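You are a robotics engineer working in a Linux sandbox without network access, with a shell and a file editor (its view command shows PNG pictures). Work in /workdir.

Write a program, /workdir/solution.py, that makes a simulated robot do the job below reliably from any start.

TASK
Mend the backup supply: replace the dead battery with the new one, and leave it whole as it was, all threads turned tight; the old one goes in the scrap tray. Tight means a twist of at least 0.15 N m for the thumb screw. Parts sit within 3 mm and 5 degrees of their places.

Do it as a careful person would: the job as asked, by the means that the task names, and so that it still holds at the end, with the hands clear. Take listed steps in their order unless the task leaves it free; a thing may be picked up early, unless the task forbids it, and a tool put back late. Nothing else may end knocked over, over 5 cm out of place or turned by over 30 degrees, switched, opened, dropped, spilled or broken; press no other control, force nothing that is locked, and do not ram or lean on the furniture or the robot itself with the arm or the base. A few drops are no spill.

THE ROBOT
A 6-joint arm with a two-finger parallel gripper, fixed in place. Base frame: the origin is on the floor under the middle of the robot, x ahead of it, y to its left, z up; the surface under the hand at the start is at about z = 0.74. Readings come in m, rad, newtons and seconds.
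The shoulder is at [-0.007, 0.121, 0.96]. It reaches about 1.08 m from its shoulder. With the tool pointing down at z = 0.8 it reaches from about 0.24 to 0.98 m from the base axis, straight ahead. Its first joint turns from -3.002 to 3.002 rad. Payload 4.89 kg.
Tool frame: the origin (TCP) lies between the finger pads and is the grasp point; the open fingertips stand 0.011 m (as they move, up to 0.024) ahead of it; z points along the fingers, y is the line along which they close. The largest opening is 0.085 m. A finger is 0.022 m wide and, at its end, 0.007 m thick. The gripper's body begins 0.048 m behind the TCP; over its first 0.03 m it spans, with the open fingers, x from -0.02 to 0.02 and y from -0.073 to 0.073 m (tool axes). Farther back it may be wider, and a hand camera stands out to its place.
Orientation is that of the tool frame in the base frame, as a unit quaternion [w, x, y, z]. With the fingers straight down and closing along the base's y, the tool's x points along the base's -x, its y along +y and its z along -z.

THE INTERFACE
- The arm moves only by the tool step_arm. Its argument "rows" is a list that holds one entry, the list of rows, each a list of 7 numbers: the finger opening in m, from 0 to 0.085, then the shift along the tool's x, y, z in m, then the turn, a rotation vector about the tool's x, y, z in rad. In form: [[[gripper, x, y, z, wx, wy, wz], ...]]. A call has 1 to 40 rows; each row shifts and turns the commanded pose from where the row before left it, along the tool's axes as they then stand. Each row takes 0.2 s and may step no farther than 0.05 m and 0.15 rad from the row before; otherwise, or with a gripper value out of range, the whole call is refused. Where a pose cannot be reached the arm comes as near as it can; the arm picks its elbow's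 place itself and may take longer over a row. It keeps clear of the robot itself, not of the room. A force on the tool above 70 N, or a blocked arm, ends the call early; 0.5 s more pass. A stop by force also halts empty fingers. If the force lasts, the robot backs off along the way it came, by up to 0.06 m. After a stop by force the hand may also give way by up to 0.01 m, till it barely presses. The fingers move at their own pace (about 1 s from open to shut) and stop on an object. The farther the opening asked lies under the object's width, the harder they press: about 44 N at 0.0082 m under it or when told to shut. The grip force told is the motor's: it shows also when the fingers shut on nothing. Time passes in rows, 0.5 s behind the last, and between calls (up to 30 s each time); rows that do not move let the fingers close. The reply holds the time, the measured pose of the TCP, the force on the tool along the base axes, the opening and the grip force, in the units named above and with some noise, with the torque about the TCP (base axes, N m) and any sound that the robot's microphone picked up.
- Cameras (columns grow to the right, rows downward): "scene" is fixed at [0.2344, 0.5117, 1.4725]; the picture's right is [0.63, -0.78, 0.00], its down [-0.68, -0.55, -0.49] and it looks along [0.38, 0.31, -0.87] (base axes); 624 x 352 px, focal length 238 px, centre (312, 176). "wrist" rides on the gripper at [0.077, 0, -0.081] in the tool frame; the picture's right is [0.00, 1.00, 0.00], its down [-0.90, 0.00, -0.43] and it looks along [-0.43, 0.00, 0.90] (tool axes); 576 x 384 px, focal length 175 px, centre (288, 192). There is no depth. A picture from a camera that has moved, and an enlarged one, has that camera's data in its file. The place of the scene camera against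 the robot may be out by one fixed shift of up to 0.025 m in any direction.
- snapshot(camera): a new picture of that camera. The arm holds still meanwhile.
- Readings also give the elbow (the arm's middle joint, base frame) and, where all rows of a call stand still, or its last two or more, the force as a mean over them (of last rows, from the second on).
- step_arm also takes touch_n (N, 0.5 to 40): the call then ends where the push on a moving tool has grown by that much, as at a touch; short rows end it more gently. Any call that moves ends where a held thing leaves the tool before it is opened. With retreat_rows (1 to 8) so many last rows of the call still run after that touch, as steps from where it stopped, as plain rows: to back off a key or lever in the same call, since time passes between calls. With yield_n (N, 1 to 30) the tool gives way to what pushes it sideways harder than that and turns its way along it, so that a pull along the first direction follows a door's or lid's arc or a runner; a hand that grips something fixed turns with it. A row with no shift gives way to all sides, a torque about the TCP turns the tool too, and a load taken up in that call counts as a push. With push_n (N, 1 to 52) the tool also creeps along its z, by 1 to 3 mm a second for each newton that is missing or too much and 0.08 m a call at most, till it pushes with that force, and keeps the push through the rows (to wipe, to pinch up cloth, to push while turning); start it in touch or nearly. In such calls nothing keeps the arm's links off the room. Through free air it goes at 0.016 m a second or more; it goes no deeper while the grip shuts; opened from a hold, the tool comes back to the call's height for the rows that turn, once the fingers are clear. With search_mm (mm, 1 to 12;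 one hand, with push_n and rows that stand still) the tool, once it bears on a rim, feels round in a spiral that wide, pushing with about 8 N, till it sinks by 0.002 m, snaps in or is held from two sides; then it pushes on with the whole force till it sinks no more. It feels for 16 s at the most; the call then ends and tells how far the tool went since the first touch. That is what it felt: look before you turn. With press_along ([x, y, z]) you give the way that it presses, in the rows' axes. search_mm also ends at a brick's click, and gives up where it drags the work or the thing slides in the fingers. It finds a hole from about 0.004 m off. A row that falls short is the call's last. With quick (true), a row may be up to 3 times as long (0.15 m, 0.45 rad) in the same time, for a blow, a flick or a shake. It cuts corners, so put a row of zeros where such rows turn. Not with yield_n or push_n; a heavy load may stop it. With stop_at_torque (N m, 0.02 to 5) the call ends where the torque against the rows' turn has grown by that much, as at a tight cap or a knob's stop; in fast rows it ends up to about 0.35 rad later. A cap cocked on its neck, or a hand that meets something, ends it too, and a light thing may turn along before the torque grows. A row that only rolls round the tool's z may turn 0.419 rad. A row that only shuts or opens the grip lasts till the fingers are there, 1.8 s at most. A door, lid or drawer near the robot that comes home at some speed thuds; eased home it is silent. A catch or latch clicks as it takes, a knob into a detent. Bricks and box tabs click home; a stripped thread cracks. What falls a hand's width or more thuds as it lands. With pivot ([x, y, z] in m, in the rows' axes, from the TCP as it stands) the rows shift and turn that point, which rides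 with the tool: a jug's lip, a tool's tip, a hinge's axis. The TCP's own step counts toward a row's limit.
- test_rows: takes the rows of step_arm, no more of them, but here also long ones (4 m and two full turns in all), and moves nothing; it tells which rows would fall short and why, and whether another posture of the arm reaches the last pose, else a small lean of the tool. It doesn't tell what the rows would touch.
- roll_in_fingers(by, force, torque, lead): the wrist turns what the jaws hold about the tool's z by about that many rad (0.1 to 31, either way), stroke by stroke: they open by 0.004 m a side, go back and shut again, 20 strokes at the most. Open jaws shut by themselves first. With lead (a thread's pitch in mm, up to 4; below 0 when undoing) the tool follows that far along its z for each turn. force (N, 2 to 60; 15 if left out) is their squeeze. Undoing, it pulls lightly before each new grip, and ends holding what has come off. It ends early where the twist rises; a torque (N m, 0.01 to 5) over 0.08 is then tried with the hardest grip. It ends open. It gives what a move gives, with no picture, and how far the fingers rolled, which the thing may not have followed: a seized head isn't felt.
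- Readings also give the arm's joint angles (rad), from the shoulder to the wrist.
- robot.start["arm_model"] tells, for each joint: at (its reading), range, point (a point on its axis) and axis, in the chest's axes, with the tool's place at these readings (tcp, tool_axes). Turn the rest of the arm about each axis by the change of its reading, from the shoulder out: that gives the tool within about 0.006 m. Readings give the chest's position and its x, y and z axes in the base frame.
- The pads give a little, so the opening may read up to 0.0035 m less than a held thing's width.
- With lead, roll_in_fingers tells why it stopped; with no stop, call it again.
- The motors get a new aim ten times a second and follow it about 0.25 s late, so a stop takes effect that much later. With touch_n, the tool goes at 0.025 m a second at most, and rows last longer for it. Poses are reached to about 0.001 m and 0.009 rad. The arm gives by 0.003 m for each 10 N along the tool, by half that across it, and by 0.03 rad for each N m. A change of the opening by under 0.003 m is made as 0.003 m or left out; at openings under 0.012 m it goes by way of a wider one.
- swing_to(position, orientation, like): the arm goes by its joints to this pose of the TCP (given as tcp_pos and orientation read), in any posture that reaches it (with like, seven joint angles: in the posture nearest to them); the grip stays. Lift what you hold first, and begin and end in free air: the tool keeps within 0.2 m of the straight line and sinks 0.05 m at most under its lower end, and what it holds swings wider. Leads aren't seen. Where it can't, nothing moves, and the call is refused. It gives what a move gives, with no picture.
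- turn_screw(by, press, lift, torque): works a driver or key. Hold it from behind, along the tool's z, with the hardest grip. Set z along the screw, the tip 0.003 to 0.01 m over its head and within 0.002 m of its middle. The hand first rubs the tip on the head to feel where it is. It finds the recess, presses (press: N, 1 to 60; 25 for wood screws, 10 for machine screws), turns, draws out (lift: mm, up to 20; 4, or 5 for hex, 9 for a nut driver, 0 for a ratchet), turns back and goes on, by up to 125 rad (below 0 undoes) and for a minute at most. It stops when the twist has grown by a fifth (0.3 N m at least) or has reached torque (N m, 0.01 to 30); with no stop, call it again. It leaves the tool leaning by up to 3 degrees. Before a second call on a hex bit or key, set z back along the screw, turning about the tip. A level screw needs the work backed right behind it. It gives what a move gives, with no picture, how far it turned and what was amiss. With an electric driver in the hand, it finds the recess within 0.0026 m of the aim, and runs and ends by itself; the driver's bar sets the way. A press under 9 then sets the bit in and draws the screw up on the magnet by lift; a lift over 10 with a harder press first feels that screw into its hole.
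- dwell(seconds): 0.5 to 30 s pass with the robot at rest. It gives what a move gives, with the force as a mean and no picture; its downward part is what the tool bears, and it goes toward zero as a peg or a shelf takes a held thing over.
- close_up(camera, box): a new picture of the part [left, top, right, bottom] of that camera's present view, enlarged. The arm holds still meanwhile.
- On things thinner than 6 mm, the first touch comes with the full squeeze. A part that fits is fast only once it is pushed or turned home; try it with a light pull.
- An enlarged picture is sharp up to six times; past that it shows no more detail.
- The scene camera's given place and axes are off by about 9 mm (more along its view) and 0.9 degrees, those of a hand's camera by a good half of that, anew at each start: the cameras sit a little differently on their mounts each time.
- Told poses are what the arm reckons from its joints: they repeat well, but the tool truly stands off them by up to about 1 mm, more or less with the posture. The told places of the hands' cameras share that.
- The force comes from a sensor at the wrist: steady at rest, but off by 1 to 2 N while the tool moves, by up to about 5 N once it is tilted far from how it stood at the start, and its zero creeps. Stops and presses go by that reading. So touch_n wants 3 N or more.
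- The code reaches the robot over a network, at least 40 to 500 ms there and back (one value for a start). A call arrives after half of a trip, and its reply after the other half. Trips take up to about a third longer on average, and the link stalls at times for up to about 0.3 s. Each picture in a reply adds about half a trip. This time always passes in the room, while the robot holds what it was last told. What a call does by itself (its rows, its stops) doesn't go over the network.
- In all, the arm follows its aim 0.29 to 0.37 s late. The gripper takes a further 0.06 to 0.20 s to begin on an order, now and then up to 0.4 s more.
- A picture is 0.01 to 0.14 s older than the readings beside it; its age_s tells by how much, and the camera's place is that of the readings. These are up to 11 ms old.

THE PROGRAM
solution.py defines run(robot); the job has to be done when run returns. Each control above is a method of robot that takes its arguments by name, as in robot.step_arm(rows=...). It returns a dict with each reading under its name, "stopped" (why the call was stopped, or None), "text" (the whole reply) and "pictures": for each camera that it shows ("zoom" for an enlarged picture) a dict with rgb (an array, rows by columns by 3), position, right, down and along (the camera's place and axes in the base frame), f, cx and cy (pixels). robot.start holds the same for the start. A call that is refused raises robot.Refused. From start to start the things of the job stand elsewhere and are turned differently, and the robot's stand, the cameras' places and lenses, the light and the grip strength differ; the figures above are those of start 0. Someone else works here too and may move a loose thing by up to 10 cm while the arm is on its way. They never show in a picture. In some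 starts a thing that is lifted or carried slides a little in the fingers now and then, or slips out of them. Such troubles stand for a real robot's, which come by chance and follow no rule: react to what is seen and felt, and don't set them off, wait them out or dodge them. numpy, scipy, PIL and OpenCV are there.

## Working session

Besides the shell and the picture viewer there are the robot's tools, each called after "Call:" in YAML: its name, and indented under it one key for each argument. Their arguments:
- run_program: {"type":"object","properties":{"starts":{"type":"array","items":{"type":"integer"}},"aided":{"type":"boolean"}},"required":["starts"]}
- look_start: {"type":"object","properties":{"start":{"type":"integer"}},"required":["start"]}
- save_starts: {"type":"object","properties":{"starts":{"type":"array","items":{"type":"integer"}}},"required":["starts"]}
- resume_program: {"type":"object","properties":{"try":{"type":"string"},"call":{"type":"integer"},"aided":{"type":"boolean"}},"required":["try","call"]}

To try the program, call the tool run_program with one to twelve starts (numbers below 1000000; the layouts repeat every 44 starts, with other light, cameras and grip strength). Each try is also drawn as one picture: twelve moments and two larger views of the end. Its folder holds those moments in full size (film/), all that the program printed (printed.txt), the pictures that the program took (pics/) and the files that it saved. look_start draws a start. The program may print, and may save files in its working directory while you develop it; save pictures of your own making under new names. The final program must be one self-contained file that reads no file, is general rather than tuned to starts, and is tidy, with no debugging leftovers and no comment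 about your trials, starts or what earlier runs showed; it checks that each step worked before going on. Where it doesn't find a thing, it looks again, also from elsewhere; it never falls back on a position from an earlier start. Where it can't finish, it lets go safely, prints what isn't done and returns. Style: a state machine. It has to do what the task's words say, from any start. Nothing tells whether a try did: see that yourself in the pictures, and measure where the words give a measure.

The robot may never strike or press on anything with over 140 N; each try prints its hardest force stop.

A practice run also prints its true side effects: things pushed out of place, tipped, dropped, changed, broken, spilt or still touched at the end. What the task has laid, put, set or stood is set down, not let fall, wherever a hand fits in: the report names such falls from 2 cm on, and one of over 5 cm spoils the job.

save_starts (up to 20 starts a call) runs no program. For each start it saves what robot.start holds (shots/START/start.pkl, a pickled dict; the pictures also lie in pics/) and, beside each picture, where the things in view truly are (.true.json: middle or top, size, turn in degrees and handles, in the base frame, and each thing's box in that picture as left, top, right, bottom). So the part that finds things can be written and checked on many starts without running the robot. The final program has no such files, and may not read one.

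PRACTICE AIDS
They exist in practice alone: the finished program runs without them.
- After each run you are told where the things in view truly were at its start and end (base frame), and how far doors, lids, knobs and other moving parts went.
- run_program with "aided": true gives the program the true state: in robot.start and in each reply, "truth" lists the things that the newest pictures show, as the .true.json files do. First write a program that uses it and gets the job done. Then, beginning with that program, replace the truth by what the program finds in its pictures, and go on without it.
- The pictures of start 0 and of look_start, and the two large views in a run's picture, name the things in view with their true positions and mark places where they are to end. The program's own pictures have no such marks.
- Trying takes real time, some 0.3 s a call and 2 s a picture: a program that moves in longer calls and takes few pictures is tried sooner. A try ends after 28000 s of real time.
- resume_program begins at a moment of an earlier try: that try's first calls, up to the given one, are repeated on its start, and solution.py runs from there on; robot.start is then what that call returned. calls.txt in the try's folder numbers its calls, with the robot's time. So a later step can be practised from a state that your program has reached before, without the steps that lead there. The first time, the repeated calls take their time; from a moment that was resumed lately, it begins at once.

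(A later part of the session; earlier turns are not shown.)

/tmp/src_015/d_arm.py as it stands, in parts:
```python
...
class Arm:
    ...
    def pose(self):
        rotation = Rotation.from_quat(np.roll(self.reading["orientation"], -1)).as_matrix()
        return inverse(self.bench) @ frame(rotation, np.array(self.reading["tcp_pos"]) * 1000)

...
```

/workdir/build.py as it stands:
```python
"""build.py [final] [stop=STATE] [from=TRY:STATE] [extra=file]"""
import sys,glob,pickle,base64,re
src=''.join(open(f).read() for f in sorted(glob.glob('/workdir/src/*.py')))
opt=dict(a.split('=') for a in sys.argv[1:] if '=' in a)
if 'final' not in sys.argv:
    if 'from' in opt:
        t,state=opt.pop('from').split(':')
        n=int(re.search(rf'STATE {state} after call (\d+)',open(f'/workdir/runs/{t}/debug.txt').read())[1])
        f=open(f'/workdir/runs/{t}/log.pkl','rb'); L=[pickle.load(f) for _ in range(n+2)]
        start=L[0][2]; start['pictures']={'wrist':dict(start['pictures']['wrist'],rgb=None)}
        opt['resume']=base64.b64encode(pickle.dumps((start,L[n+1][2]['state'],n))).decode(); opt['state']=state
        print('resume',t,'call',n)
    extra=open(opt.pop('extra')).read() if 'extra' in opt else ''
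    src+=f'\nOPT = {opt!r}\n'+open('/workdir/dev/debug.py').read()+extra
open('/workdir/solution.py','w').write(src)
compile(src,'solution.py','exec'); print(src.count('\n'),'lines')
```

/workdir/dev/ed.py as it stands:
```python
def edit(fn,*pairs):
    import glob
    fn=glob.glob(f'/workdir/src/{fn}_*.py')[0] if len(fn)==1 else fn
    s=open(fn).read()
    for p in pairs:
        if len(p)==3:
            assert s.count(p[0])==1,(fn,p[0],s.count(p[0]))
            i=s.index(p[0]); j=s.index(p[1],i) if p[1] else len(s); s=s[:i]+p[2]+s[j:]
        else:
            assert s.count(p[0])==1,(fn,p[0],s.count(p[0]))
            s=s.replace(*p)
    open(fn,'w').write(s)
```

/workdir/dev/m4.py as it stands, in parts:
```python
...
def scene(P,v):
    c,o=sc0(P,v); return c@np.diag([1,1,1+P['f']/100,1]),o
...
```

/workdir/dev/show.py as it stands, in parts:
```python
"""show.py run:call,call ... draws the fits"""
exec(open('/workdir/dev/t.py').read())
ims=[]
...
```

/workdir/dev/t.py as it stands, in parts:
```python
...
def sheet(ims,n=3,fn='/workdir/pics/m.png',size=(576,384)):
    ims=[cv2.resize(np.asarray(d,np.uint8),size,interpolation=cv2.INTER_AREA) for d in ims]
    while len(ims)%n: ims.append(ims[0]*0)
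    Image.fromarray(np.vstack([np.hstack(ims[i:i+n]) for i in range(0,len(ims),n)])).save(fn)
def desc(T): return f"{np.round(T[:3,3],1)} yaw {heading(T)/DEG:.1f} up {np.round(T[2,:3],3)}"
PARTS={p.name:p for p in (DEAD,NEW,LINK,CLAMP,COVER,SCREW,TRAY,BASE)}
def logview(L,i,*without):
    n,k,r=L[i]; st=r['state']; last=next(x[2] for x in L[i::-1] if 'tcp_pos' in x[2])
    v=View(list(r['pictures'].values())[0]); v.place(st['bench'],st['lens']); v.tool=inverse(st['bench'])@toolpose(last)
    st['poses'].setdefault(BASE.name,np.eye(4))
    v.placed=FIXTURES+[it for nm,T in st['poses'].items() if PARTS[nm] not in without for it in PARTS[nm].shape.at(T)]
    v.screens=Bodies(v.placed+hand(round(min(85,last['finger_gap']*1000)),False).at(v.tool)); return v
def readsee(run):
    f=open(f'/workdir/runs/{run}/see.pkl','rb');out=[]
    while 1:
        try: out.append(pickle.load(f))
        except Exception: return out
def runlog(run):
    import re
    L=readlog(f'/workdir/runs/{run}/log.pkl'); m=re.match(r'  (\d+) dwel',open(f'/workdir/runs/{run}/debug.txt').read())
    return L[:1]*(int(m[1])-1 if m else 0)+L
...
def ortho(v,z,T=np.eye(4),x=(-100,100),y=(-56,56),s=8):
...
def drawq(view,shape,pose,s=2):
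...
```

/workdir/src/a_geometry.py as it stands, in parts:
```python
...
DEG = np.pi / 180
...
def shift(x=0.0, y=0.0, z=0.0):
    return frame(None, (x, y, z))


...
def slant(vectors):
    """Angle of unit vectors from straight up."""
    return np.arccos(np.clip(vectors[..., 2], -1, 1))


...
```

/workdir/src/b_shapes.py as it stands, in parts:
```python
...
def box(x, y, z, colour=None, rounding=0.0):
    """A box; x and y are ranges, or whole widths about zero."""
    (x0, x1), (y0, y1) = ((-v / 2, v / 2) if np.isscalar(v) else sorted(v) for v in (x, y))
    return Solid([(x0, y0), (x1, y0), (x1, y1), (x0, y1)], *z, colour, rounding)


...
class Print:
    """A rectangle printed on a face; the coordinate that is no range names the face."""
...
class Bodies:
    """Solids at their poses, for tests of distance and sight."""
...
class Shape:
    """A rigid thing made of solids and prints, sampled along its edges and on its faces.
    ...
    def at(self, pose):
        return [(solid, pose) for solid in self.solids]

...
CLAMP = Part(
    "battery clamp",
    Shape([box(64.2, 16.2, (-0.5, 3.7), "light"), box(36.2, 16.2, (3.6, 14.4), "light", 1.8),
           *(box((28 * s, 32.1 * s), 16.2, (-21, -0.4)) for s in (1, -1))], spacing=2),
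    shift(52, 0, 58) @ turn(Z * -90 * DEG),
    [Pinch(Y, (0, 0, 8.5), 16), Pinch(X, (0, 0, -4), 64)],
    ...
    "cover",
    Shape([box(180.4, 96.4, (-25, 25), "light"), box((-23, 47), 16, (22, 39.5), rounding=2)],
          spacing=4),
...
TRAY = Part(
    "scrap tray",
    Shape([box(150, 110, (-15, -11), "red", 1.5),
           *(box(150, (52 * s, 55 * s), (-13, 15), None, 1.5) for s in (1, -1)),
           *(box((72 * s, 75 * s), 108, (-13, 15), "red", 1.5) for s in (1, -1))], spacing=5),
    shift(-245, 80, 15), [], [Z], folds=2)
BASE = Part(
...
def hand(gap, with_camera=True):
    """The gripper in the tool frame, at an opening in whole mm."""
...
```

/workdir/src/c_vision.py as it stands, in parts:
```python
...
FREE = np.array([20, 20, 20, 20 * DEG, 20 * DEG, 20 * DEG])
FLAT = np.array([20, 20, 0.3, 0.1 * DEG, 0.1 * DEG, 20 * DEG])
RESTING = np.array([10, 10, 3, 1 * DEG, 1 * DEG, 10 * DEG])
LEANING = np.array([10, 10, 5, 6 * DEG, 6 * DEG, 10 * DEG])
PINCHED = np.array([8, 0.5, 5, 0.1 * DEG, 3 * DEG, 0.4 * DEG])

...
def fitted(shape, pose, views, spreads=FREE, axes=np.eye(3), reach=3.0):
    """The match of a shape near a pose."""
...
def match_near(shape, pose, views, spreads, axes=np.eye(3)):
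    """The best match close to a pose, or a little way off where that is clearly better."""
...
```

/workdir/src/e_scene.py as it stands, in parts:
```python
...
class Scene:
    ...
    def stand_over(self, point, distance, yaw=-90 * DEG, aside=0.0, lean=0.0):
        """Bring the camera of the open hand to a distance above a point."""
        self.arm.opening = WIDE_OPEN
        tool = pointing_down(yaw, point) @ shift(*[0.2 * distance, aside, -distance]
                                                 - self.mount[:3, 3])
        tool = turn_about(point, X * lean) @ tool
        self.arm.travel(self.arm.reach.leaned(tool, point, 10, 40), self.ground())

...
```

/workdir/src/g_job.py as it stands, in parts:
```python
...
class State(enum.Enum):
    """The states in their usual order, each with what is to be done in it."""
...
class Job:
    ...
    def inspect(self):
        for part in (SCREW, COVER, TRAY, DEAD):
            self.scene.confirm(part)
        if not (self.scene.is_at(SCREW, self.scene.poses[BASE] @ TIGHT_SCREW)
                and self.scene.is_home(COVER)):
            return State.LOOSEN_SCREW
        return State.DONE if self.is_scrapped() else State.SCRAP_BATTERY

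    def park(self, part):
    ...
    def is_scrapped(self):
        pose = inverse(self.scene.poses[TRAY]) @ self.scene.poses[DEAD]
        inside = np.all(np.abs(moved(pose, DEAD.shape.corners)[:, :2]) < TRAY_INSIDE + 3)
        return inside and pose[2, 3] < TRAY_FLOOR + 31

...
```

View /workdir/pics/m.png

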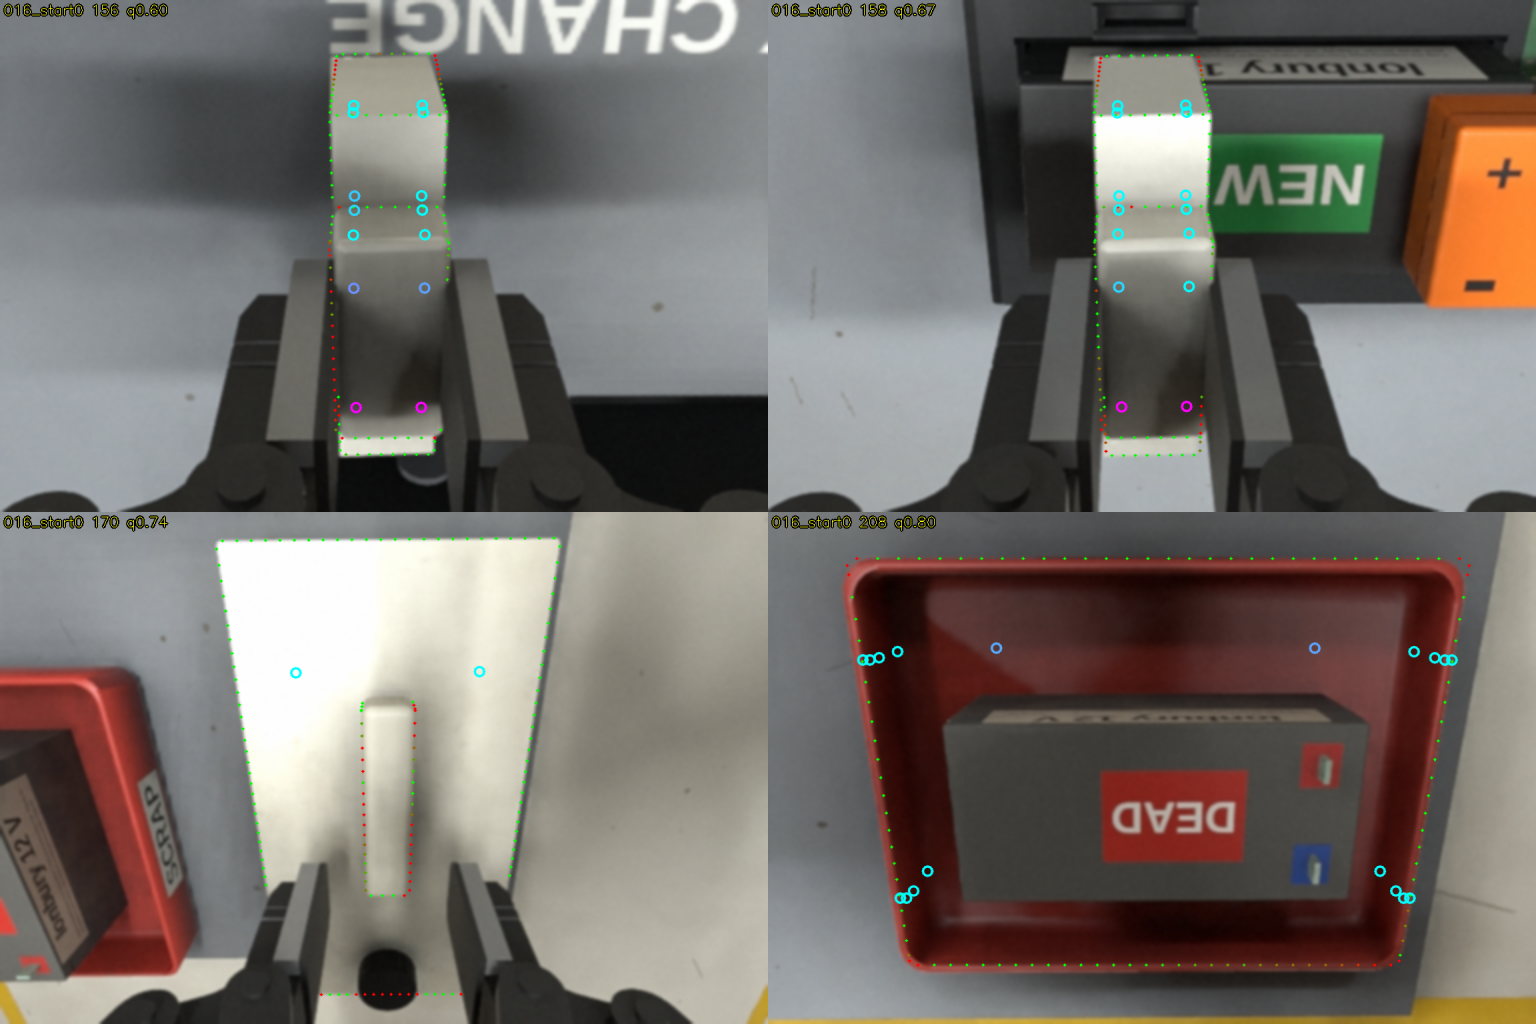

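```bash
cd /workdir && cat >> dev/t.py <<'E'
def cases(runs,name,pick=lambda s:True,upto=10**9):
    out=[]
    for run in runs:
        L=runlog(run)
        for s in readsee(run):
            if s[1]==name and s[2]==1 and s[0]<upto and pick(s):
                v=logview(L,s[0],PARTS[name]); st=L[s[0]][2]['state']
                if st['load'] and st['load']!=name: v.screens=Bodies(v.placed+hand(43,False).at(v.tool)+PARTS[st['load']].shape.at(v.tool@st['in_hand']))
                v.held=st['load']==name; out.append((s,v))
    return out
E
python - <<'E'
exec(open('/workdir/dev/t.py').read())
FL=np.array([20,20,.02,.005*DEG,.005*DEG,20*DEG])
runs=['015_start0','015_start15','016_start0','014_start0']
C=cases(runs,'scrap tray',lambda s:s[5]>.55,215)
for w,h,r,top,cut in ((150,110,1.5,15,0),(150,110,1.5,15,12),(149.4,109.4,1.5,15,12),(149,109,1.5,15,12),(148.4,108.4,1.5,15,12),(150,110,1.5,14,12),(150,110,2.5,15,12)):
    sh=Shape([box(w-cut,h-cut,(-15,-11),'red',1.5),*(box(w-cut,((h/2-2*r)*s,h/2*s),(-13,top),None,r) for s in(1,-1)),*(box(((w/2-2*r)*s,w/2*s),h-2-cut,(-13,top),'red',r) for s in (1,-1))],spacing=5)
    ms=[fitted(sh,shift(*s[4][:2,3],15),[v],FL) for s,v in C]
    print(w,h,r,top,cut,np.array([m.quality for m in ms]))
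C=cases(runs,'cover',lambda s:s[5]>.55,215)
for w,r,top in ((16,2,39.5),(15.2,2,39.5),(16,3,39.5),(16,2,38.5),(15.4,2,39),(14.6,2,39.5)):
    sh=Shape([box(180.4,96.4,(-25,25),'light'),box((-23,47),w,(22,top),rounding=r)],spacing=4)
    q=np.array([fitted(sh,s[4],[v],RESTING).quality for s,v in C]);print(w,r,top,q.mean().round(3),q)
C=[c for c in cases(runs,'battery clamp',lambda s:s[5]>.5,260) if c[1].held]
for sp in ([8,.5,5,.1,3,.4],[8,.7,5,1,3,.6],[8,.7,5,2,3,1]):
    sp=np.array(sp)*np.repeat([1,DEG],3)
    ms=[fitted(CLAMP.shape,s[3],[v],sp,v.tool[:3,:3]) for s,v in C]
    print(np.array([m.quality for m in ms]));print(np.array([slant(m.pose[:3,2])/DEG for m in ms]).round(1))
E
```

```text
150 110 1.5 15 0 [0.57 0.53 0.64 0.53 0.6  0.7  0.55 0.45 0.45]
150 110 1.5 15 12 [0.42 0.41 0.39 0.46 0.44 0.45 0.41 0.54 0.34]
149.4 109.4 1.5 15 12 [0.42 0.4  0.41 0.33 0.41 0.49 0.4  0.57 0.37]
149 109 1.5 15 12 [0.44 0.44 0.4  0.4  0.41 0.48 0.4  0.55 0.4 ]
148.4 108.4 1.5 15 12 [0.47 0.44 0.34 0.38 0.38 0.42 0.36 0.48 0.37]
150 110 1.5 14 12 [0.5  0.4  0.42 0.48 0.46 0.48 0.44 0.6  0.38]
150 110 2.5 15 12 [0.31 0.35 0.37 0.4  0.38 0.41 0.39 0.42 0.3 ]
16 2 39.5 0.814 [0.89 0.85 0.81 0.76 0.86 0.91 0.88 0.74 0.74 0.78 0.79 0.88 0.88 0.88 0.91 0.92 0.87 0.61 0.71 0.72 0.74]
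15.2 2 39.5 0.838 [0.88 0.81 0.82 0.82 0.87 0.88 0.9  0.82 0.78 0.79 0.81 0.88 0.93 0.96 0.96 0.96 0.89 0.62 0.7  0.75 0.77]
16 3 39.5 0.819 [0.87 0.84 0.83 0.76 0.84 0.89 0.88 0.74 0.74 0.78 0.77 0.87 0.93 0.94 0.95 0.95 0.87 0.59 0.72 0.72 0.74]
16 2 38.5 0.812 [0.87 0.82 0.79 0.76 0.84 0.86 0.85 0.75 0.75 0.77 0.77 0.86 0.91 0.93 0.94 0.94 0.85 0.61 0.72 0.72 0.74]
15.4 2 39 0.835 [0.88 0.81 0.81 0.84 0.87 0.89 0.88 0.82 0.78 0.78 0.8  0.88 0.95 0.96 0.96 0.95 0.87 0.61 0.71 0.75 0.76]
14.6 2 39.5 0.807 [0.78 0.74 0.78 0.84 0.77 0.83 0.9  0.83 0.8  0.78 0.78 0.8  0.94 0.95 0.94 0.93 0.79 0.58 0.65 0.75 0.79]
[0.82 0.66 0.64 0.75 0.83 0.78 0.8  0.78 0.83 0.8  0.82 0.84 0.83 0.82 0.83 0.82 0.78 0.84 0.82 0.81 0.84 0.81 0.74 0.6  0.67 0.78 0.71]
[0.3 0.3 0.6 0.1 0.3 0.5 0.4 0.4 0.2 0.2 0.3 0.3 0.3 0.2 0.3 0.4 0.4 0.4 0.3 0.1 0.1 0.4 0.5 0.3 0.5 0.5 0.6]
[0.82 0.66 0.69 0.8  0.82 0.79 0.79 0.78 0.82 0.8  0.84 0.84 0.83 0.84 0.83 0.82 0.78 0.83 0.81 0.83 0.83 0.8  0.76 0.78 0.79 0.78 0.71]
[0.3 0.3 1.9 1.1 0.7 0.7 0.5 0.4 0.5 0.4 0.5 0.4 0.5 0.6 0.2 0.4 0.4 0.7 0.4 0.2 0.2 0.5 0.7 2.1 1.7 0.3 0.7]
[0.82 0.66 0.69 0.81 0.82 0.79 0.8  0.78 0.82 0.8  0.84 0.84 0.83 0.83 0.82 0.82 0.78 0.83 0.81 0.82 0.83 0.8  0.76 0.79 0.8  0.78 0.71]
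[0.3 0.3 2.1 1.4 0.8 0.8 0.6 0.5 0.6 0.4 0.6 0.5 0.5 0.7 0.2 0.4 0.4 0.8 0.5 0.3 0.2 0.5 0.7 2.4 2.  0.4 0.7]
```

```bash
cd /workdir && python - <<'E'
exec(open('/workdir/dev/t.py').read())
C=cases(['015_start0','015_start15','016_start0'],'scrap tray',lambda s:s[5]>.55,215)
ims=[]
FL=np.array([20,20,.02,.005*DEG,.005*DEG,20*DEG])
for s,v in (C[0],C[2],C[3],C[-1]):
    print(s[0],v.eye)
    m=fitted(TRAY.shape,TRAY.home,[v],FL); ims.append(drawq(v,TRAY.shape,m.pose)); print(desc(m.pose),m.quality)
ims+=[ortho(v,28.5,shift(-245,80,0),(-90,90),(-60,60),5) for s,v in (C[0],C[2])]
sheet(ims,2,size=(900,600))
E
```

```text
35 [-238.5    31.77  216.63]
[-244.6   80.    15. ] yaw 0.1 up [-0.  0.  1.] 0.5657567756803898
91 [-170.38   81.98  154.38]
[-244.6   80.7   15. ] yaw -0.0 up [-0.  0.  1.] 0.6163333392417452
38 [-238.19   15.81  222.9 ]
[-244.5   80.    15. ] yaw 0.1 up [-0.  0.  1.] 0.5338921422083746
208 [-238.57   29.68  234.43]
[-244.1   79.9   15. ] yaw 0.1 up [0. 0. 1.] 0.48794872993762295
```

View /workdir/pics/m.png

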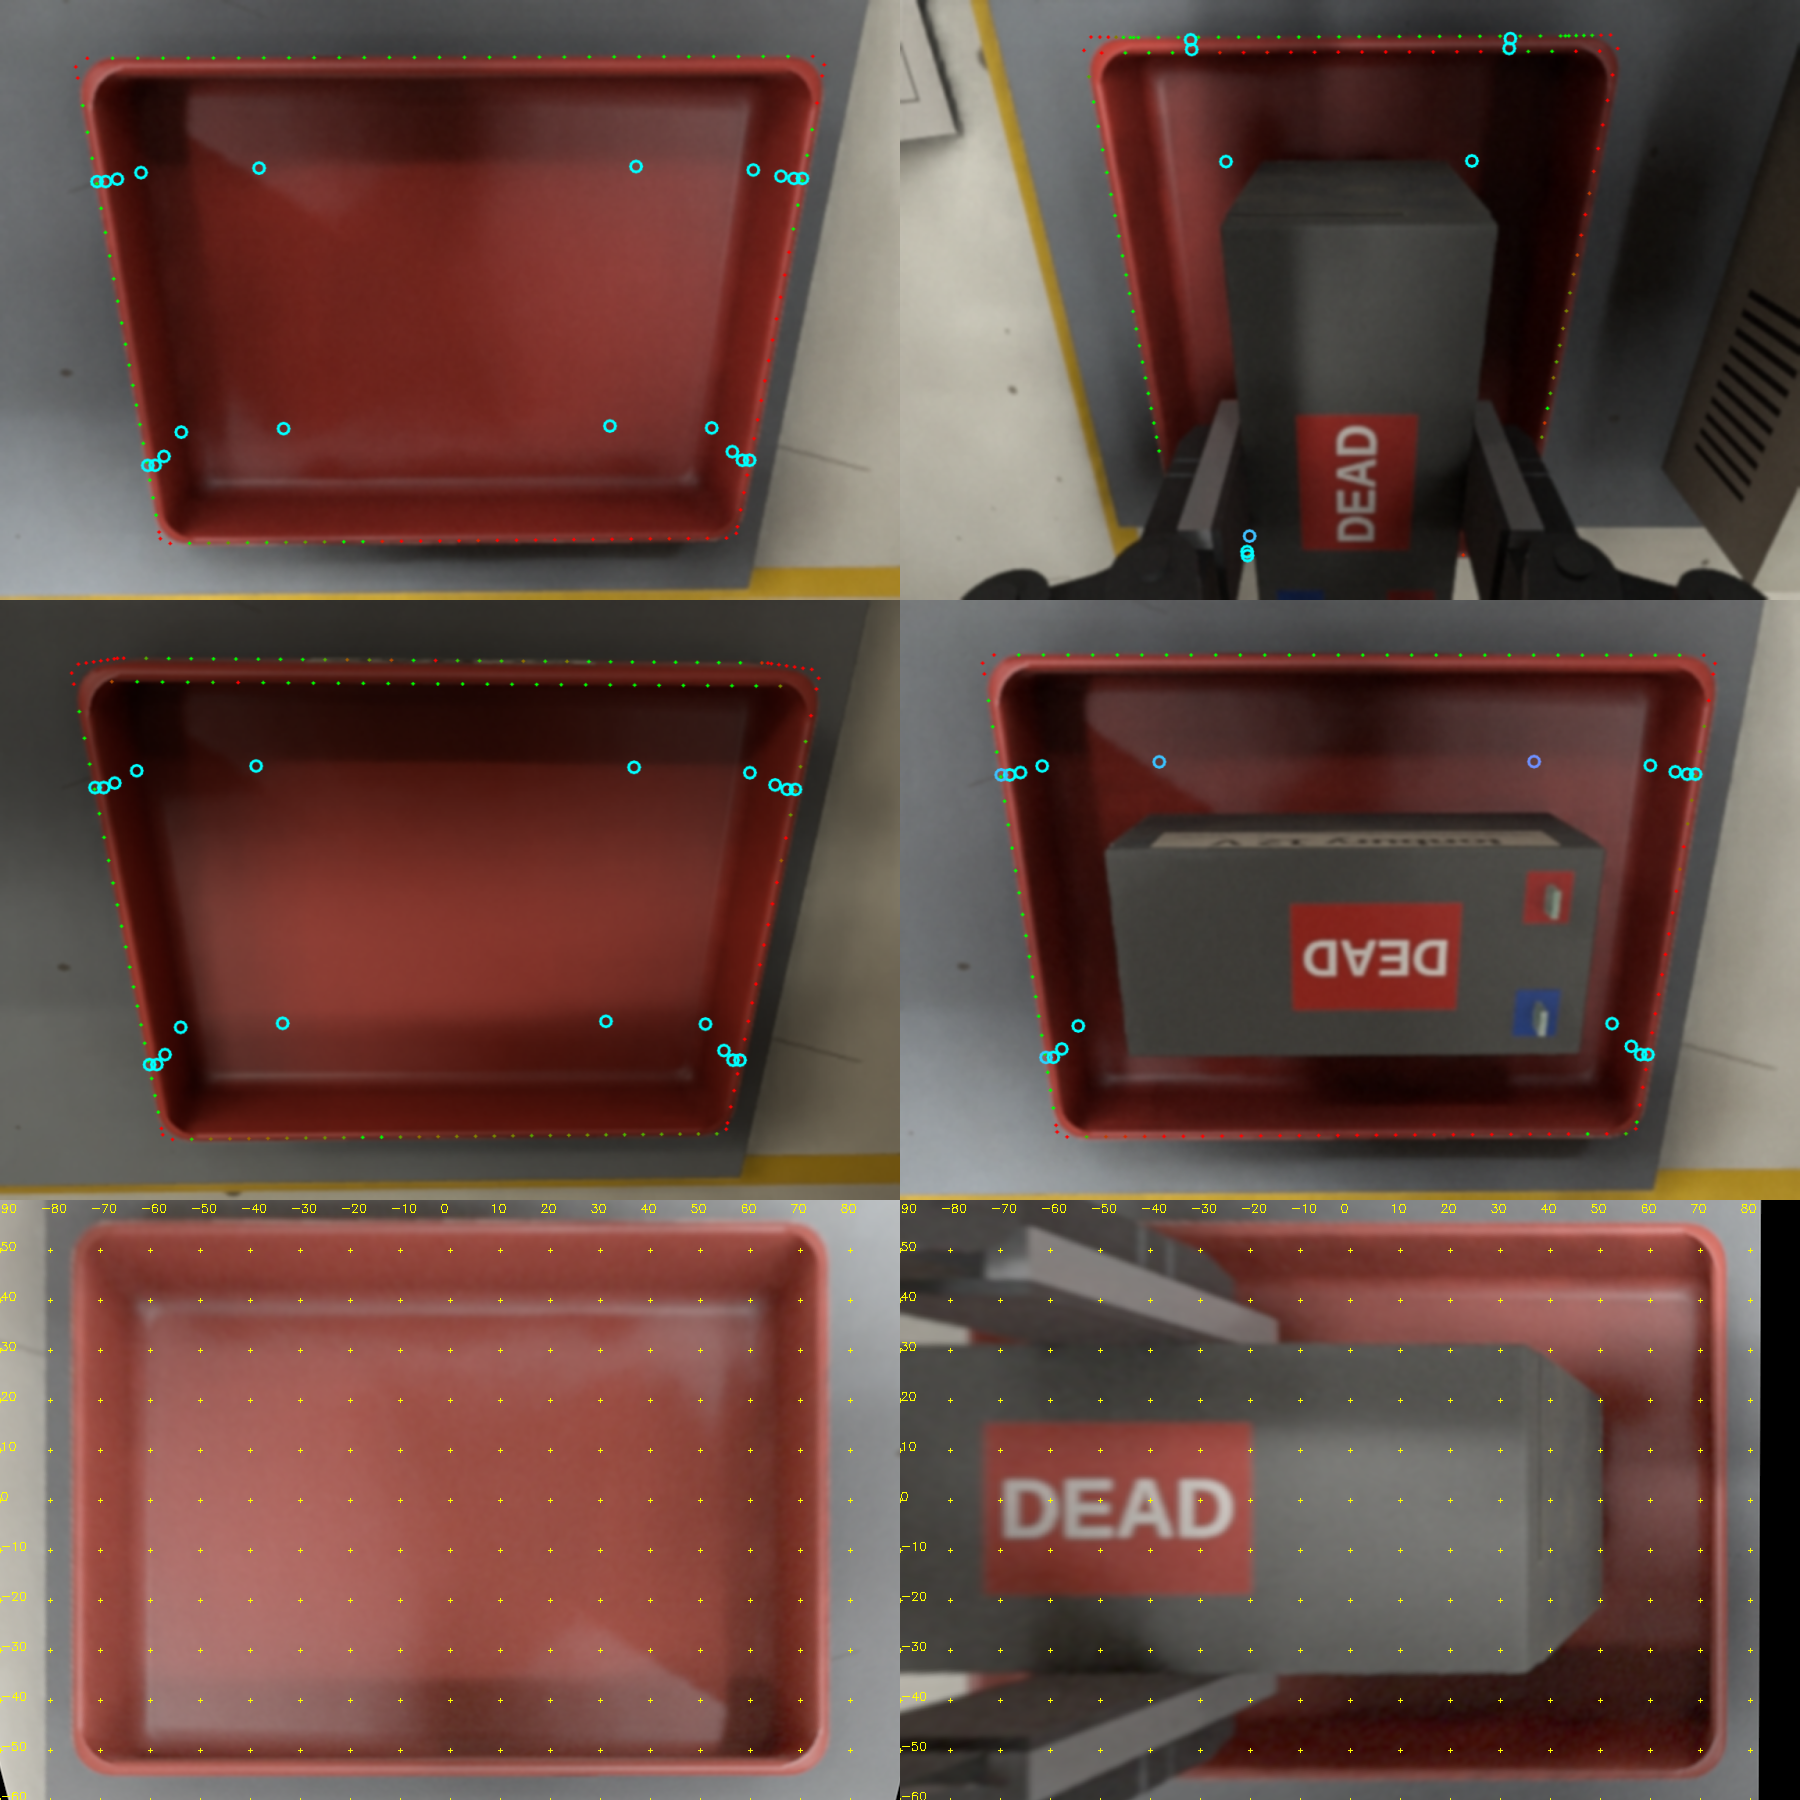

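```bash
cd /workdir && python - <<'E'
exec(open('/workdir/dev/t.py').read())
FL=np.array([20,20,.1,.03*DEG,.03*DEG,20*DEG])
runs=['015_start0','015_start15','016_start0','014_start0']
C=cases(runs,'scrap tray',lambda s:s[5]>.55,215)
for w,h,r,top,cut,t in ((151,111,1.5,15,12,3),(151.4,111.4,1.5,15,12,3),(151.8,111.8,1.5,15,12,3),(151.2,111.2,1.5,15,12,3.6),(151.2,111.2,1.5,15,7,3.6),(151.2,111.2,1.5,15.5,7,3.6),(151.2,111.2,1.,15,7,3.6)):
    sh=Shape([*(box(w-cut,((h/2-t)*s,h/2*s),(-15,top),None,r) for s in(1,-1)),*(box(((w/2-t)*s,w/2*s),h-cut,(-15,top),'red',r) for s in (1,-1))],spacing=5,faint=[box(146,106,(-15,-11),'red')])
    ms=[match_near(sh,shift(*s[4][:2,3],15),[v],FL) for s,v in C]
    print(w,h,r,top,cut,np.array([m.quality for m in ms]),np.array([m.pose[2,3] for m in ms]).round(1))
E
```

```text
151 111 1.5 15 12 [0.66 0.68 0.72 0.71 0.7  0.75 0.69 0.72 0.69] [15.  15.  15.  15.  15.  15.  15.  15.  15.1]
151.4 111.4 1.5 15 12 [0.64 0.67 0.7  0.66 0.66 0.76 0.66 0.73 0.65] [14.9 14.9 15.  14.9 15.  15.  15.  15.  15. ]
151.8 111.8 1.5 15 12 [0.57 0.62 0.65 0.53 0.6  0.77 0.61 0.74 0.56] [14.6 14.6 14.9 14.9 14.6 14.4 14.7 15.  14.9]
151.2 111.2 1.5 15 12 [0.61 0.64 0.66 0.6  0.58 0.67 0.58 0.69 0.64] [15. 15. 15. 15. 15. 15. 15. 15. 15.]
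151.2 111.2 1.5 15 7 [0.58 0.61 0.66 0.59 0.58 0.6  0.58 0.69 0.61] [14.9 15.  15.  15.  15.  15.  15.  15.  15. ]
151.2 111.2 1.5 15.5 7 [0.52 0.59 0.63 0.55 0.55 0.59 0.57 0.69 0.56] [14.9 14.7 14.9 14.9 15.  15.  15.  15.  14.9]
151.2 111.2 1.0 15 7 [0.55 0.59 0.64 0.6  0.57 0.6  0.58 0.66 0.59] [14.9 14.9 15.  14.6 15.  15.  15.  15.  15. ]
```

```bash
cd /workdir && python - <<'E'
exec(open('/workdir/dev/t.py').read())
FL=np.array([20,20,.1,.03*DEG,.03*DEG,20*DEG])
runs=['015_start0','015_start15','016_start0','014_start0']
C=cases(runs,'scrap tray',lambda s:s[5]>.55,215)
for w,h,z in ((151,111,13.5),(150.6,110.6,13.5),(150.6,110.6,14),(151,111,13),(151.4,111.4,13),(151,110.6,13.5)):
    sh=Shape([],[Print((-w/2,w/2),(-h/2,h/2),z,Z)],5,[box(150,110,(-15,-11),'red'),*(box(150,(52*s,55*s),(-13,15),None,1.5) for s in(1,-1)),*(box((72*s,75*s),108,(-13,15),'red',1.5) for s in (1,-1))])
    ms=[match_near(sh,shift(*s[4][:2,3],15),[v],FL) for s,v in C]
    print(w,h,z,np.array([m.quality for m in ms]),np.array([m.pose[2,3] for m in ms]).round(1))
E
```

```text
Traceback (most recent call last):
  File "<stdin>", line 7, in <module>
  File "/workdir/src/c_vision.py", line 266, in match_near
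    wider = best_matches(shape, [nudged(pose, changes, axes)], views, 3, spreads, axes, 4)[0]
            ~~~~~~~~~~~~^^^^^^^^^^^^^^^^^^^^^^^^^^^^^^^^^^^^^^^^^^^^^^^^^^^^^^^^^^^^^^^^^^
  File "/workdir/src/c_vision.py", line 244, in best_matches
    first = rough_scores(shape, poses, views[-1], 0.7 * step, 0.3)
  File "/workdir/src/c_vision.py", line 200, in rough_scores
    points, tangents, spots, colours = shape.templates
                                       ^^^^^^^^^^^^^^^
  File "/workdir/src/b_shapes.py", line 194, in templates
    rows = [thinned(self.outline_from(eye), TEMPLATE_EDGES)
            ~~~~~~~^^^^^^^^^^^^^^^^^^^^^^^^^^^^^^^^^^^^^^^^
  File "/workdir/src/b_shapes.py", line 192, in thinned
    return [array[index] for array in arrays]
            ~~~~~^^^^^^^
IndexError: index 0 is out of bounds for axis 0 with size 0
```

```bash
cd /workdir && python - <<'E'
exec(open('/workdir/dev/t.py').read())
FL=np.array([20,20,.1,.03*DEG,.03*DEG,20*DEG])
runs=['015_start0','015_start15','016_start0','014_start0']
C=cases(runs,'scrap tray',lambda s:s[5]>.55,215)
for w,h,z in ((151,111,13.5),(150.6,110.6,13.5),(150.6,110.6,14),(151,111,13),(151.4,111.4,13),(150,110,15),(150.4,110.4,14.5)):
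    sh=Shape([],[Print((-w/2,w/2),(-h/2,h/2),z,Z),Print((-w/2,w/2),(-h/2,h/2),-z,-Z)],5,[box(150,110,(-15,-11),'red'),*(box(150,(52*s,55*s),(-13,15),None,1.5) for s in(1,-1)),*(box((72*s,75*s),108,(-13,15),'red',1.5) for s in (1,-1))])
    ms=[match_near(sh,shift(*s[4][:2,3],15),[v],FL) for s,v in C]
    print(w,h,z,np.array([m.quality for m in ms]),np.array([m.pose[2,3] for m in ms]).round(1))
E
```

```text
Traceback (most recent call last):
  File "<stdin>", line 7, in <module>
  File "/workdir/src/c_vision.py", line 266, in match_near
    wider = best_matches(shape, [nudged(pose, changes, axes)], views, 3, spreads, axes, 4)[0]
            ~~~~~~~~~~~~^^^^^^^^^^^^^^^^^^^^^^^^^^^^^^^^^^^^^^^^^^^^^^^^^^^^^^^^^^^^^^^^^^
  File "/workdir/src/c_vision.py", line 244, in best_matches
    first = rough_scores(shape, poses, views[-1], 0.7 * step, 0.3)
  File "/workdir/src/c_vision.py", line 200, in rough_scores
    points, tangents, spots, colours = shape.templates
                                       ^^^^^^^^^^^^^^^
  File "/workdir/src/b_shapes.py", line 194, in templates
    rows = [thinned(self.outline_from(eye), TEMPLATE_EDGES)
            ~~~~~~~^^^^^^^^^^^^^^^^^^^^^^^^^^^^^^^^^^^^^^^^
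  File "/workdir/src/b_shapes.py", line 192, in thinned
    return [array[index] for array in arrays]
            ~~~~~^^^^^^^
IndexError: index 0 is out of bounds for axis 0 with size 0
```

```bash
cd /workdir && python - <<'E'
exec(open('/workdir/dev/t.py').read())
FL=np.array([20,20,.1,.03*DEG,.03*DEG,20*DEG])
runs=['015_start0','015_start15','016_start0','014_start0']
C=cases(runs,'scrap tray',lambda s:s[5]>.55,215)
for w,h,z in ((151,111,13.5),(150.6,110.6,13.5),(150.6,110.6,14),(151,111,13),(151.4,111.4,13),(150,110,15),(150.4,110.4,14.5)):
    sh=Shape([box(150,110,(-15,-11),'red',1.5)],[Print((-w/2,w/2),(-h/2,h/2),z,Z)],5,[*(box(150,(52*s,55*s),(-13,15),None,1.5) for s in(1,-1)),*(box((72*s,75*s),108,(-13,15),'red',1.5) for s in (1,-1))])
    ms=[match_near(sh,shift(*s[4][:2,3],15),[v],FL) for s,v in C]
    print(w,h,z,np.array([m.quality for m in ms]),np.array([m.pose[2,3] for m in ms]).round(1))
E
```

```text
151 111 13.5 [0.91 0.92 0.73 0.75 0.64 0.78 0.72 0.83 0.87] [15.  15.1 15.  15.1 14.8 15.5 15.1 15.  15.1]
150.6 110.6 13.5 [0.81 0.79 0.74 0.61 0.61 0.75 0.7  0.59 0.47] [15.1 15.1 15.  15.1 15.  15.5 15.  15.  14.8]
150.6 110.6 14 [0.91 0.91 0.87 0.77 0.71 0.78 0.71 0.76 0.85] [15.1 15.1 15.  15.1 14.8 15.5 15.  15.  15.1]
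151 111 13 [0.83 0.81 0.58 0.62 0.57 0.75 0.58 0.72 0.48] [15.1 15.1 15.  15.  15.  15.5 15.1 15.  15. ]
151.4 111.4 13 [0.9  0.92 0.67 0.74 0.76 0.77 0.76 0.81 0.89] [15.  15.1 15.  15.1 15.1 15.4 15.1 15.  15.1]
150 110 15 [0.9  0.91 0.93 0.72 0.73 0.92 0.83 0.   0.83] [15.  15.1 15.  15.1 14.5 15.  15.  15.  15.1]
150.4 110.4 14.5 [0.91 0.92 0.92 0.78 0.73 0.92 0.81 0.   0.86] [15.  15.  15.  15.1 14.5 15.  15.  15.  15.1]
```

```bash
cd /workdir && python - <<'E'
exec(open('dev/ed.py').read())
edit('b',('    Shape([box(150, 110, (-15, -11)','    shift(-245, 80, 15)','''    Shape([box(142, 108, (-15, -11), "red", 1.5)],
          [Print((-75.4, 75.4), (-55.4, 55.4), 13.9, Z)], 5,
          [*(box(150, (52 * s, 55 * s), (-13, 15), "red", 1.5) for s in (1, -1)),
           *(box((72 * s, 75 * s), 108, (-13, 15), "red", 1.5) for s in (1, -1))]),
'''),('box((-23, 47), 16, (22, 39.5)','box((-23, 47), 15.3, (22, 39.3)'))
edit('c',('[20, 20, 0.3, 0.1 * DEG, 0.1 * DEG, 20 * DEG]','[20, 20, 0.2, 0.05 * DEG, 0.05 * DEG, 20 * DEG]'),
('[8, 0.5, 5, 0.1 * DEG, 3 * DEG, 0.4 * DEG]','[8, 0.7, 5, 1 * DEG, 3 * DEG, 0.6 * DEG]'))
edit('g',('''        return State.DONE if self.is_scrapped() else State.SCRAP_BATTERY
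''','''        if not self.is_scrapped():
            return State.SCRAP_BATTERY
        self.scene.stand_over(Y * -100, 300)
        return State.DONE
'''))
E
python - <<'E'
exec(open('/workdir/dev/t.py').read())
runs=['015_start0','015_start15','016_start0','014_start0']
C=cases(runs,'scrap tray',lambda s:s[5]>.55,215)
ms=[match_near(TRAY.shape,shift(*s[4][:2,3],15),[v],FLAT) for s,v in C]
print(np.array([m.quality for m in ms]),np.array([m.pose[2,3] for m in ms]).round(1))
E
python build.py cap=1400
```

```text
[0.69 0.69 0.64 0.6  0.58 0.7  0.6  0.88 0.67] [15.  15.1 15.1 15.2 15.1 15.1 15.3 15.1 15.2]
1726 lines
```

```bash
cd /workdir && sed -i 's/box(142, 108, (-15, -11)/box(150, 110, (-15, -11)/' src/b_shapes.py && python - <<'E'
exec(open('/workdir/dev/t.py').read())
runs=['015_start0','015_start15','016_start0','014_start0']
C=cases(runs,'scrap tray',lambda s:s[5]>.55,215)
ms=[match_near(TRAY.shape,shift(*s[4][:2,3],15),[v],FLAT) for s,v in C]
print(np.array([m.quality for m in ms]),np.array([m.pose[2,3] for m in ms]).round(1))
E
python build.py cap=1400
```

```text
[0.9  0.91 0.8  0.78 0.72 0.84 0.72 0.81 0.9 ] [15.1 15.1 15.1 15.2 15.1 15.2 15.3 15.1 15.2]
1726 lines
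```

Call:
run_program:
  starts: [15,1,7,9]
  aided: true

```text
start 15: the program ran to its end; ended at 600 s after 204 calls; force stops 0; side effects: none; picture: runs/017_start15/film.png
truly, at the start (base frame, m): new battery middle [0.926, 0.441, 0.781], turned -38.0 degrees; supply cover middle [0.601, 0.566, 0.816], turned -45.0 degrees; thumb screw middle [0.552, 0.615, 0.835], turned -45.0 degrees; ups scrap top [0.484, 0.795, 0.756], turned -45.0 degrees; backup supply unit middle [0.601, 0.566, 0.791], turned -45.0 degrees; grey job board middle [0.608, 0.573, 0.746], turned -45.0 degrees
truly, at the end (base frame, m): new battery middle [0.621, 0.546, 0.786], turned -45.0 degrees; supply cover middle [0.389, 0.665, 0.784], turned -45.0 degrees; terminal link middle [0.584, 0.583, 0.813], turned -45.0 degrees; battery clamp middle [0.638, 0.529, 0.807], turned -45.0 degrees; thumb screw middle [0.34, 0.715, 0.803], turned 46.0 degrees; dead battery middle [0.497, 0.784, 0.785], turned -45.0 degrees; ups scrap top [0.484, 0.795, 0.756], turned -45.0 degrees; backup supply unit middle [0.601, 0.566, 0.791], turned -45.0 degrees; grey job board middle [0.608, 0.573, 0.746], turned -45.0 degrees; backup supply leaflet middle [0.792, 0.788, 0.873], turned -47.0 degrees; scrap tray middle [0.484, 0.795, 0.767], turned -45.0 degrees
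Setback while trying to put the cover on: the cover is not in the fingers as it was.
Setback while trying to put the cover on: the fingers cannot get at the cover.
Setback while trying to put the cover on: the fingers cannot get at the cover.
Setback while trying to put the cover on: the fingers cannot get at the cover.
Setback while trying to put the cover on: the fingers cannot get at the cover.
Setback while trying to put the cover on: the fingers cannot get at the cover.
Not done: put the cover on; set the thumb screw on its thread; tighten the thumb screw; check the finished work.

start 1: the program ran to its end; ended at 734 s after 208 calls; force stops 0; side effects: none; picture: runs/017_start1/film.png
truly, at the start (base frame, m): new battery middle [0.697, 0.556, 0.781], turned -137.0 degrees; supply cover middle [0.495, 0.672, 0.816], turned -45.0 degrees; thumb screw middle [0.445, 0.721, 0.835], turned -45.0 degrees; ups scrap top [0.378, 0.902, 0.756], turned -45.0 degrees
truly, at the end (base frame, m): supply cover middle [0.495, 0.672, 0.817], turned -45.0 degrees; thumb screw middle [0.445, 0.721, 0.835], turned 23.0 degrees; dead battery middle [0.372, 0.873, 0.785], turned 135.0 degrees; ups scrap top [0.378, 0.902, 0.756], turned -45.0 degrees; backup supply unit middle [0.495, 0.672, 0.791], turned -45.0 degrees; grey job board middle [0.502, 0.679, 0.746], turned -45.0 degrees; scrap tray middle [0.378, 0.902, 0.767], turned -45.0 degrees; backup supply leaflet middle [0.695, 0.882, 0.873], turned -46.0 degrees
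The supply is mended.

start 7: the program ran to its end; ended at 767 s after 215 calls; force stops 0; side effects: none; picture: runs/017_start7/film.png
truly, at the start (base frame, m): new battery middle [0.796, 0.379, 0.781], turned -91.0 degrees; supply cover middle [0.601, 0.566, 0.816], turned -45.0 degrees; thumb screw middle [0.552, 0.615, 0.835], turned -45.0 degrees; ups scrap top [0.484, 0.795, 0.756], turned -45.0 degrees
truly, at the end (base frame, m): supply cover middle [0.6, 0.566, 0.817], turned -45.0 degrees; thumb screw middle [0.551, 0.615, 0.835], turned -12.0 degrees; dead battery middle [0.484, 0.795, 0.785], turned 100.0 degrees; ups scrap top [0.484, 0.795, 0.756], turned -45.0 degrees; backup supply unit middle [0.601, 0.566, 0.791], turned -45.0 degrees; grey job board middle [0.608, 0.573, 0.746], turned -45.0 degrees; scrap tray middle [0.484, 0.795, 0.767], turned -45.0 degrees; backup supply leaflet middle [0.777, 0.804, 0.873], turned -44.0 degrees
The supply is mended.

start 9: the program ran to its end; ended at 770 s after 281 calls; force stops 0; side effects: none; picture: runs/017_start9/film.png
truly, at the start (base frame, m): new battery middle [0.727, 0.451, 0.781], turned 116.0 degrees; supply cover middle [0.459, 0.566, 0.816], turned -45.0 degrees; thumb screw middle [0.41, 0.615, 0.835], turned -45.0 degrees; ups scrap top [0.343, 0.796, 0.756], turned -45.0 degrees; blue staff t-shirt middle [0.808, 0.22, 0.784], its own corners (two of the hem, then the upper outer ends) [[0.747, 0.149, 0.743], [0.802, 0.241, 0.742], [0.842, 0.072, 0.752], [0.717, 0.214, 0.741]], the middle of its top edge [0.908, 0.276, 0.745], 12% lying open
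truly, at the end (base frame, m): new battery middle [0.727, 0.451, 0.781], turned 116.0 degrees; supply cover middle [0.256, 0.672, 0.784], turned -45.0 degrees; terminal link middle [0.365, 0.528, 0.761], turned -45.0 degrees; battery clamp middle [0.435, 0.443, 0.769], turned -44.0 degrees; thumb screw middle [0.516, 0.384, 0.761], turned -134.0 degrees; dead battery middle [0.61, 0.325, 0.781], turned 90.0 degrees; ups scrap top [0.343, 0.796, 0.756], turned -45.0 degrees; blue staff t-shirt middle [0.808, 0.22, 0.784], its own corners (two of the hem, then the upper outer ends) [[0.747, 0.149, 0.743], [0.802, 0.241, 0.742], [0.842, 0.072, 0.752], [0.717, 0.214, 0.741]], the middle of its top edge [0.908, 0.276, 0.745], 12% lying open; backup supply unit middle [0.458, 0.564, 0.791], turned -45.0 degrees; grey job board middle [0.466, 0.573, 0.746], turned -45.0 degrees; backup supply leaflet middle [0.689, 0.739, 0.873], turned -44.0 degrees
Setback while trying to put the dead battery in the scrap tray: the place for the dead battery does not take it.
Setback while trying to put the dead battery in the scrap tray: the place for the dead battery does not take it.
Setback while trying to put the dead battery in the scrap tray: the place for the dead battery does not take it.
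Setback while trying to put the dead battery in the scrap tray: the place for the dead battery does not take it.
Setback while trying to put the dead battery in the scrap tray: the place for the dead battery does not take it.
Setback while trying to put the dead battery in the scrap tray: the place for the dead battery does not take it.
Not done: put the dead battery in the scrap tray; put the new battery in; push the terminal link home; push the clamp home; put the cover on; set the thumb screw on its thread; tighten the thumb screw; check the finished work.
```

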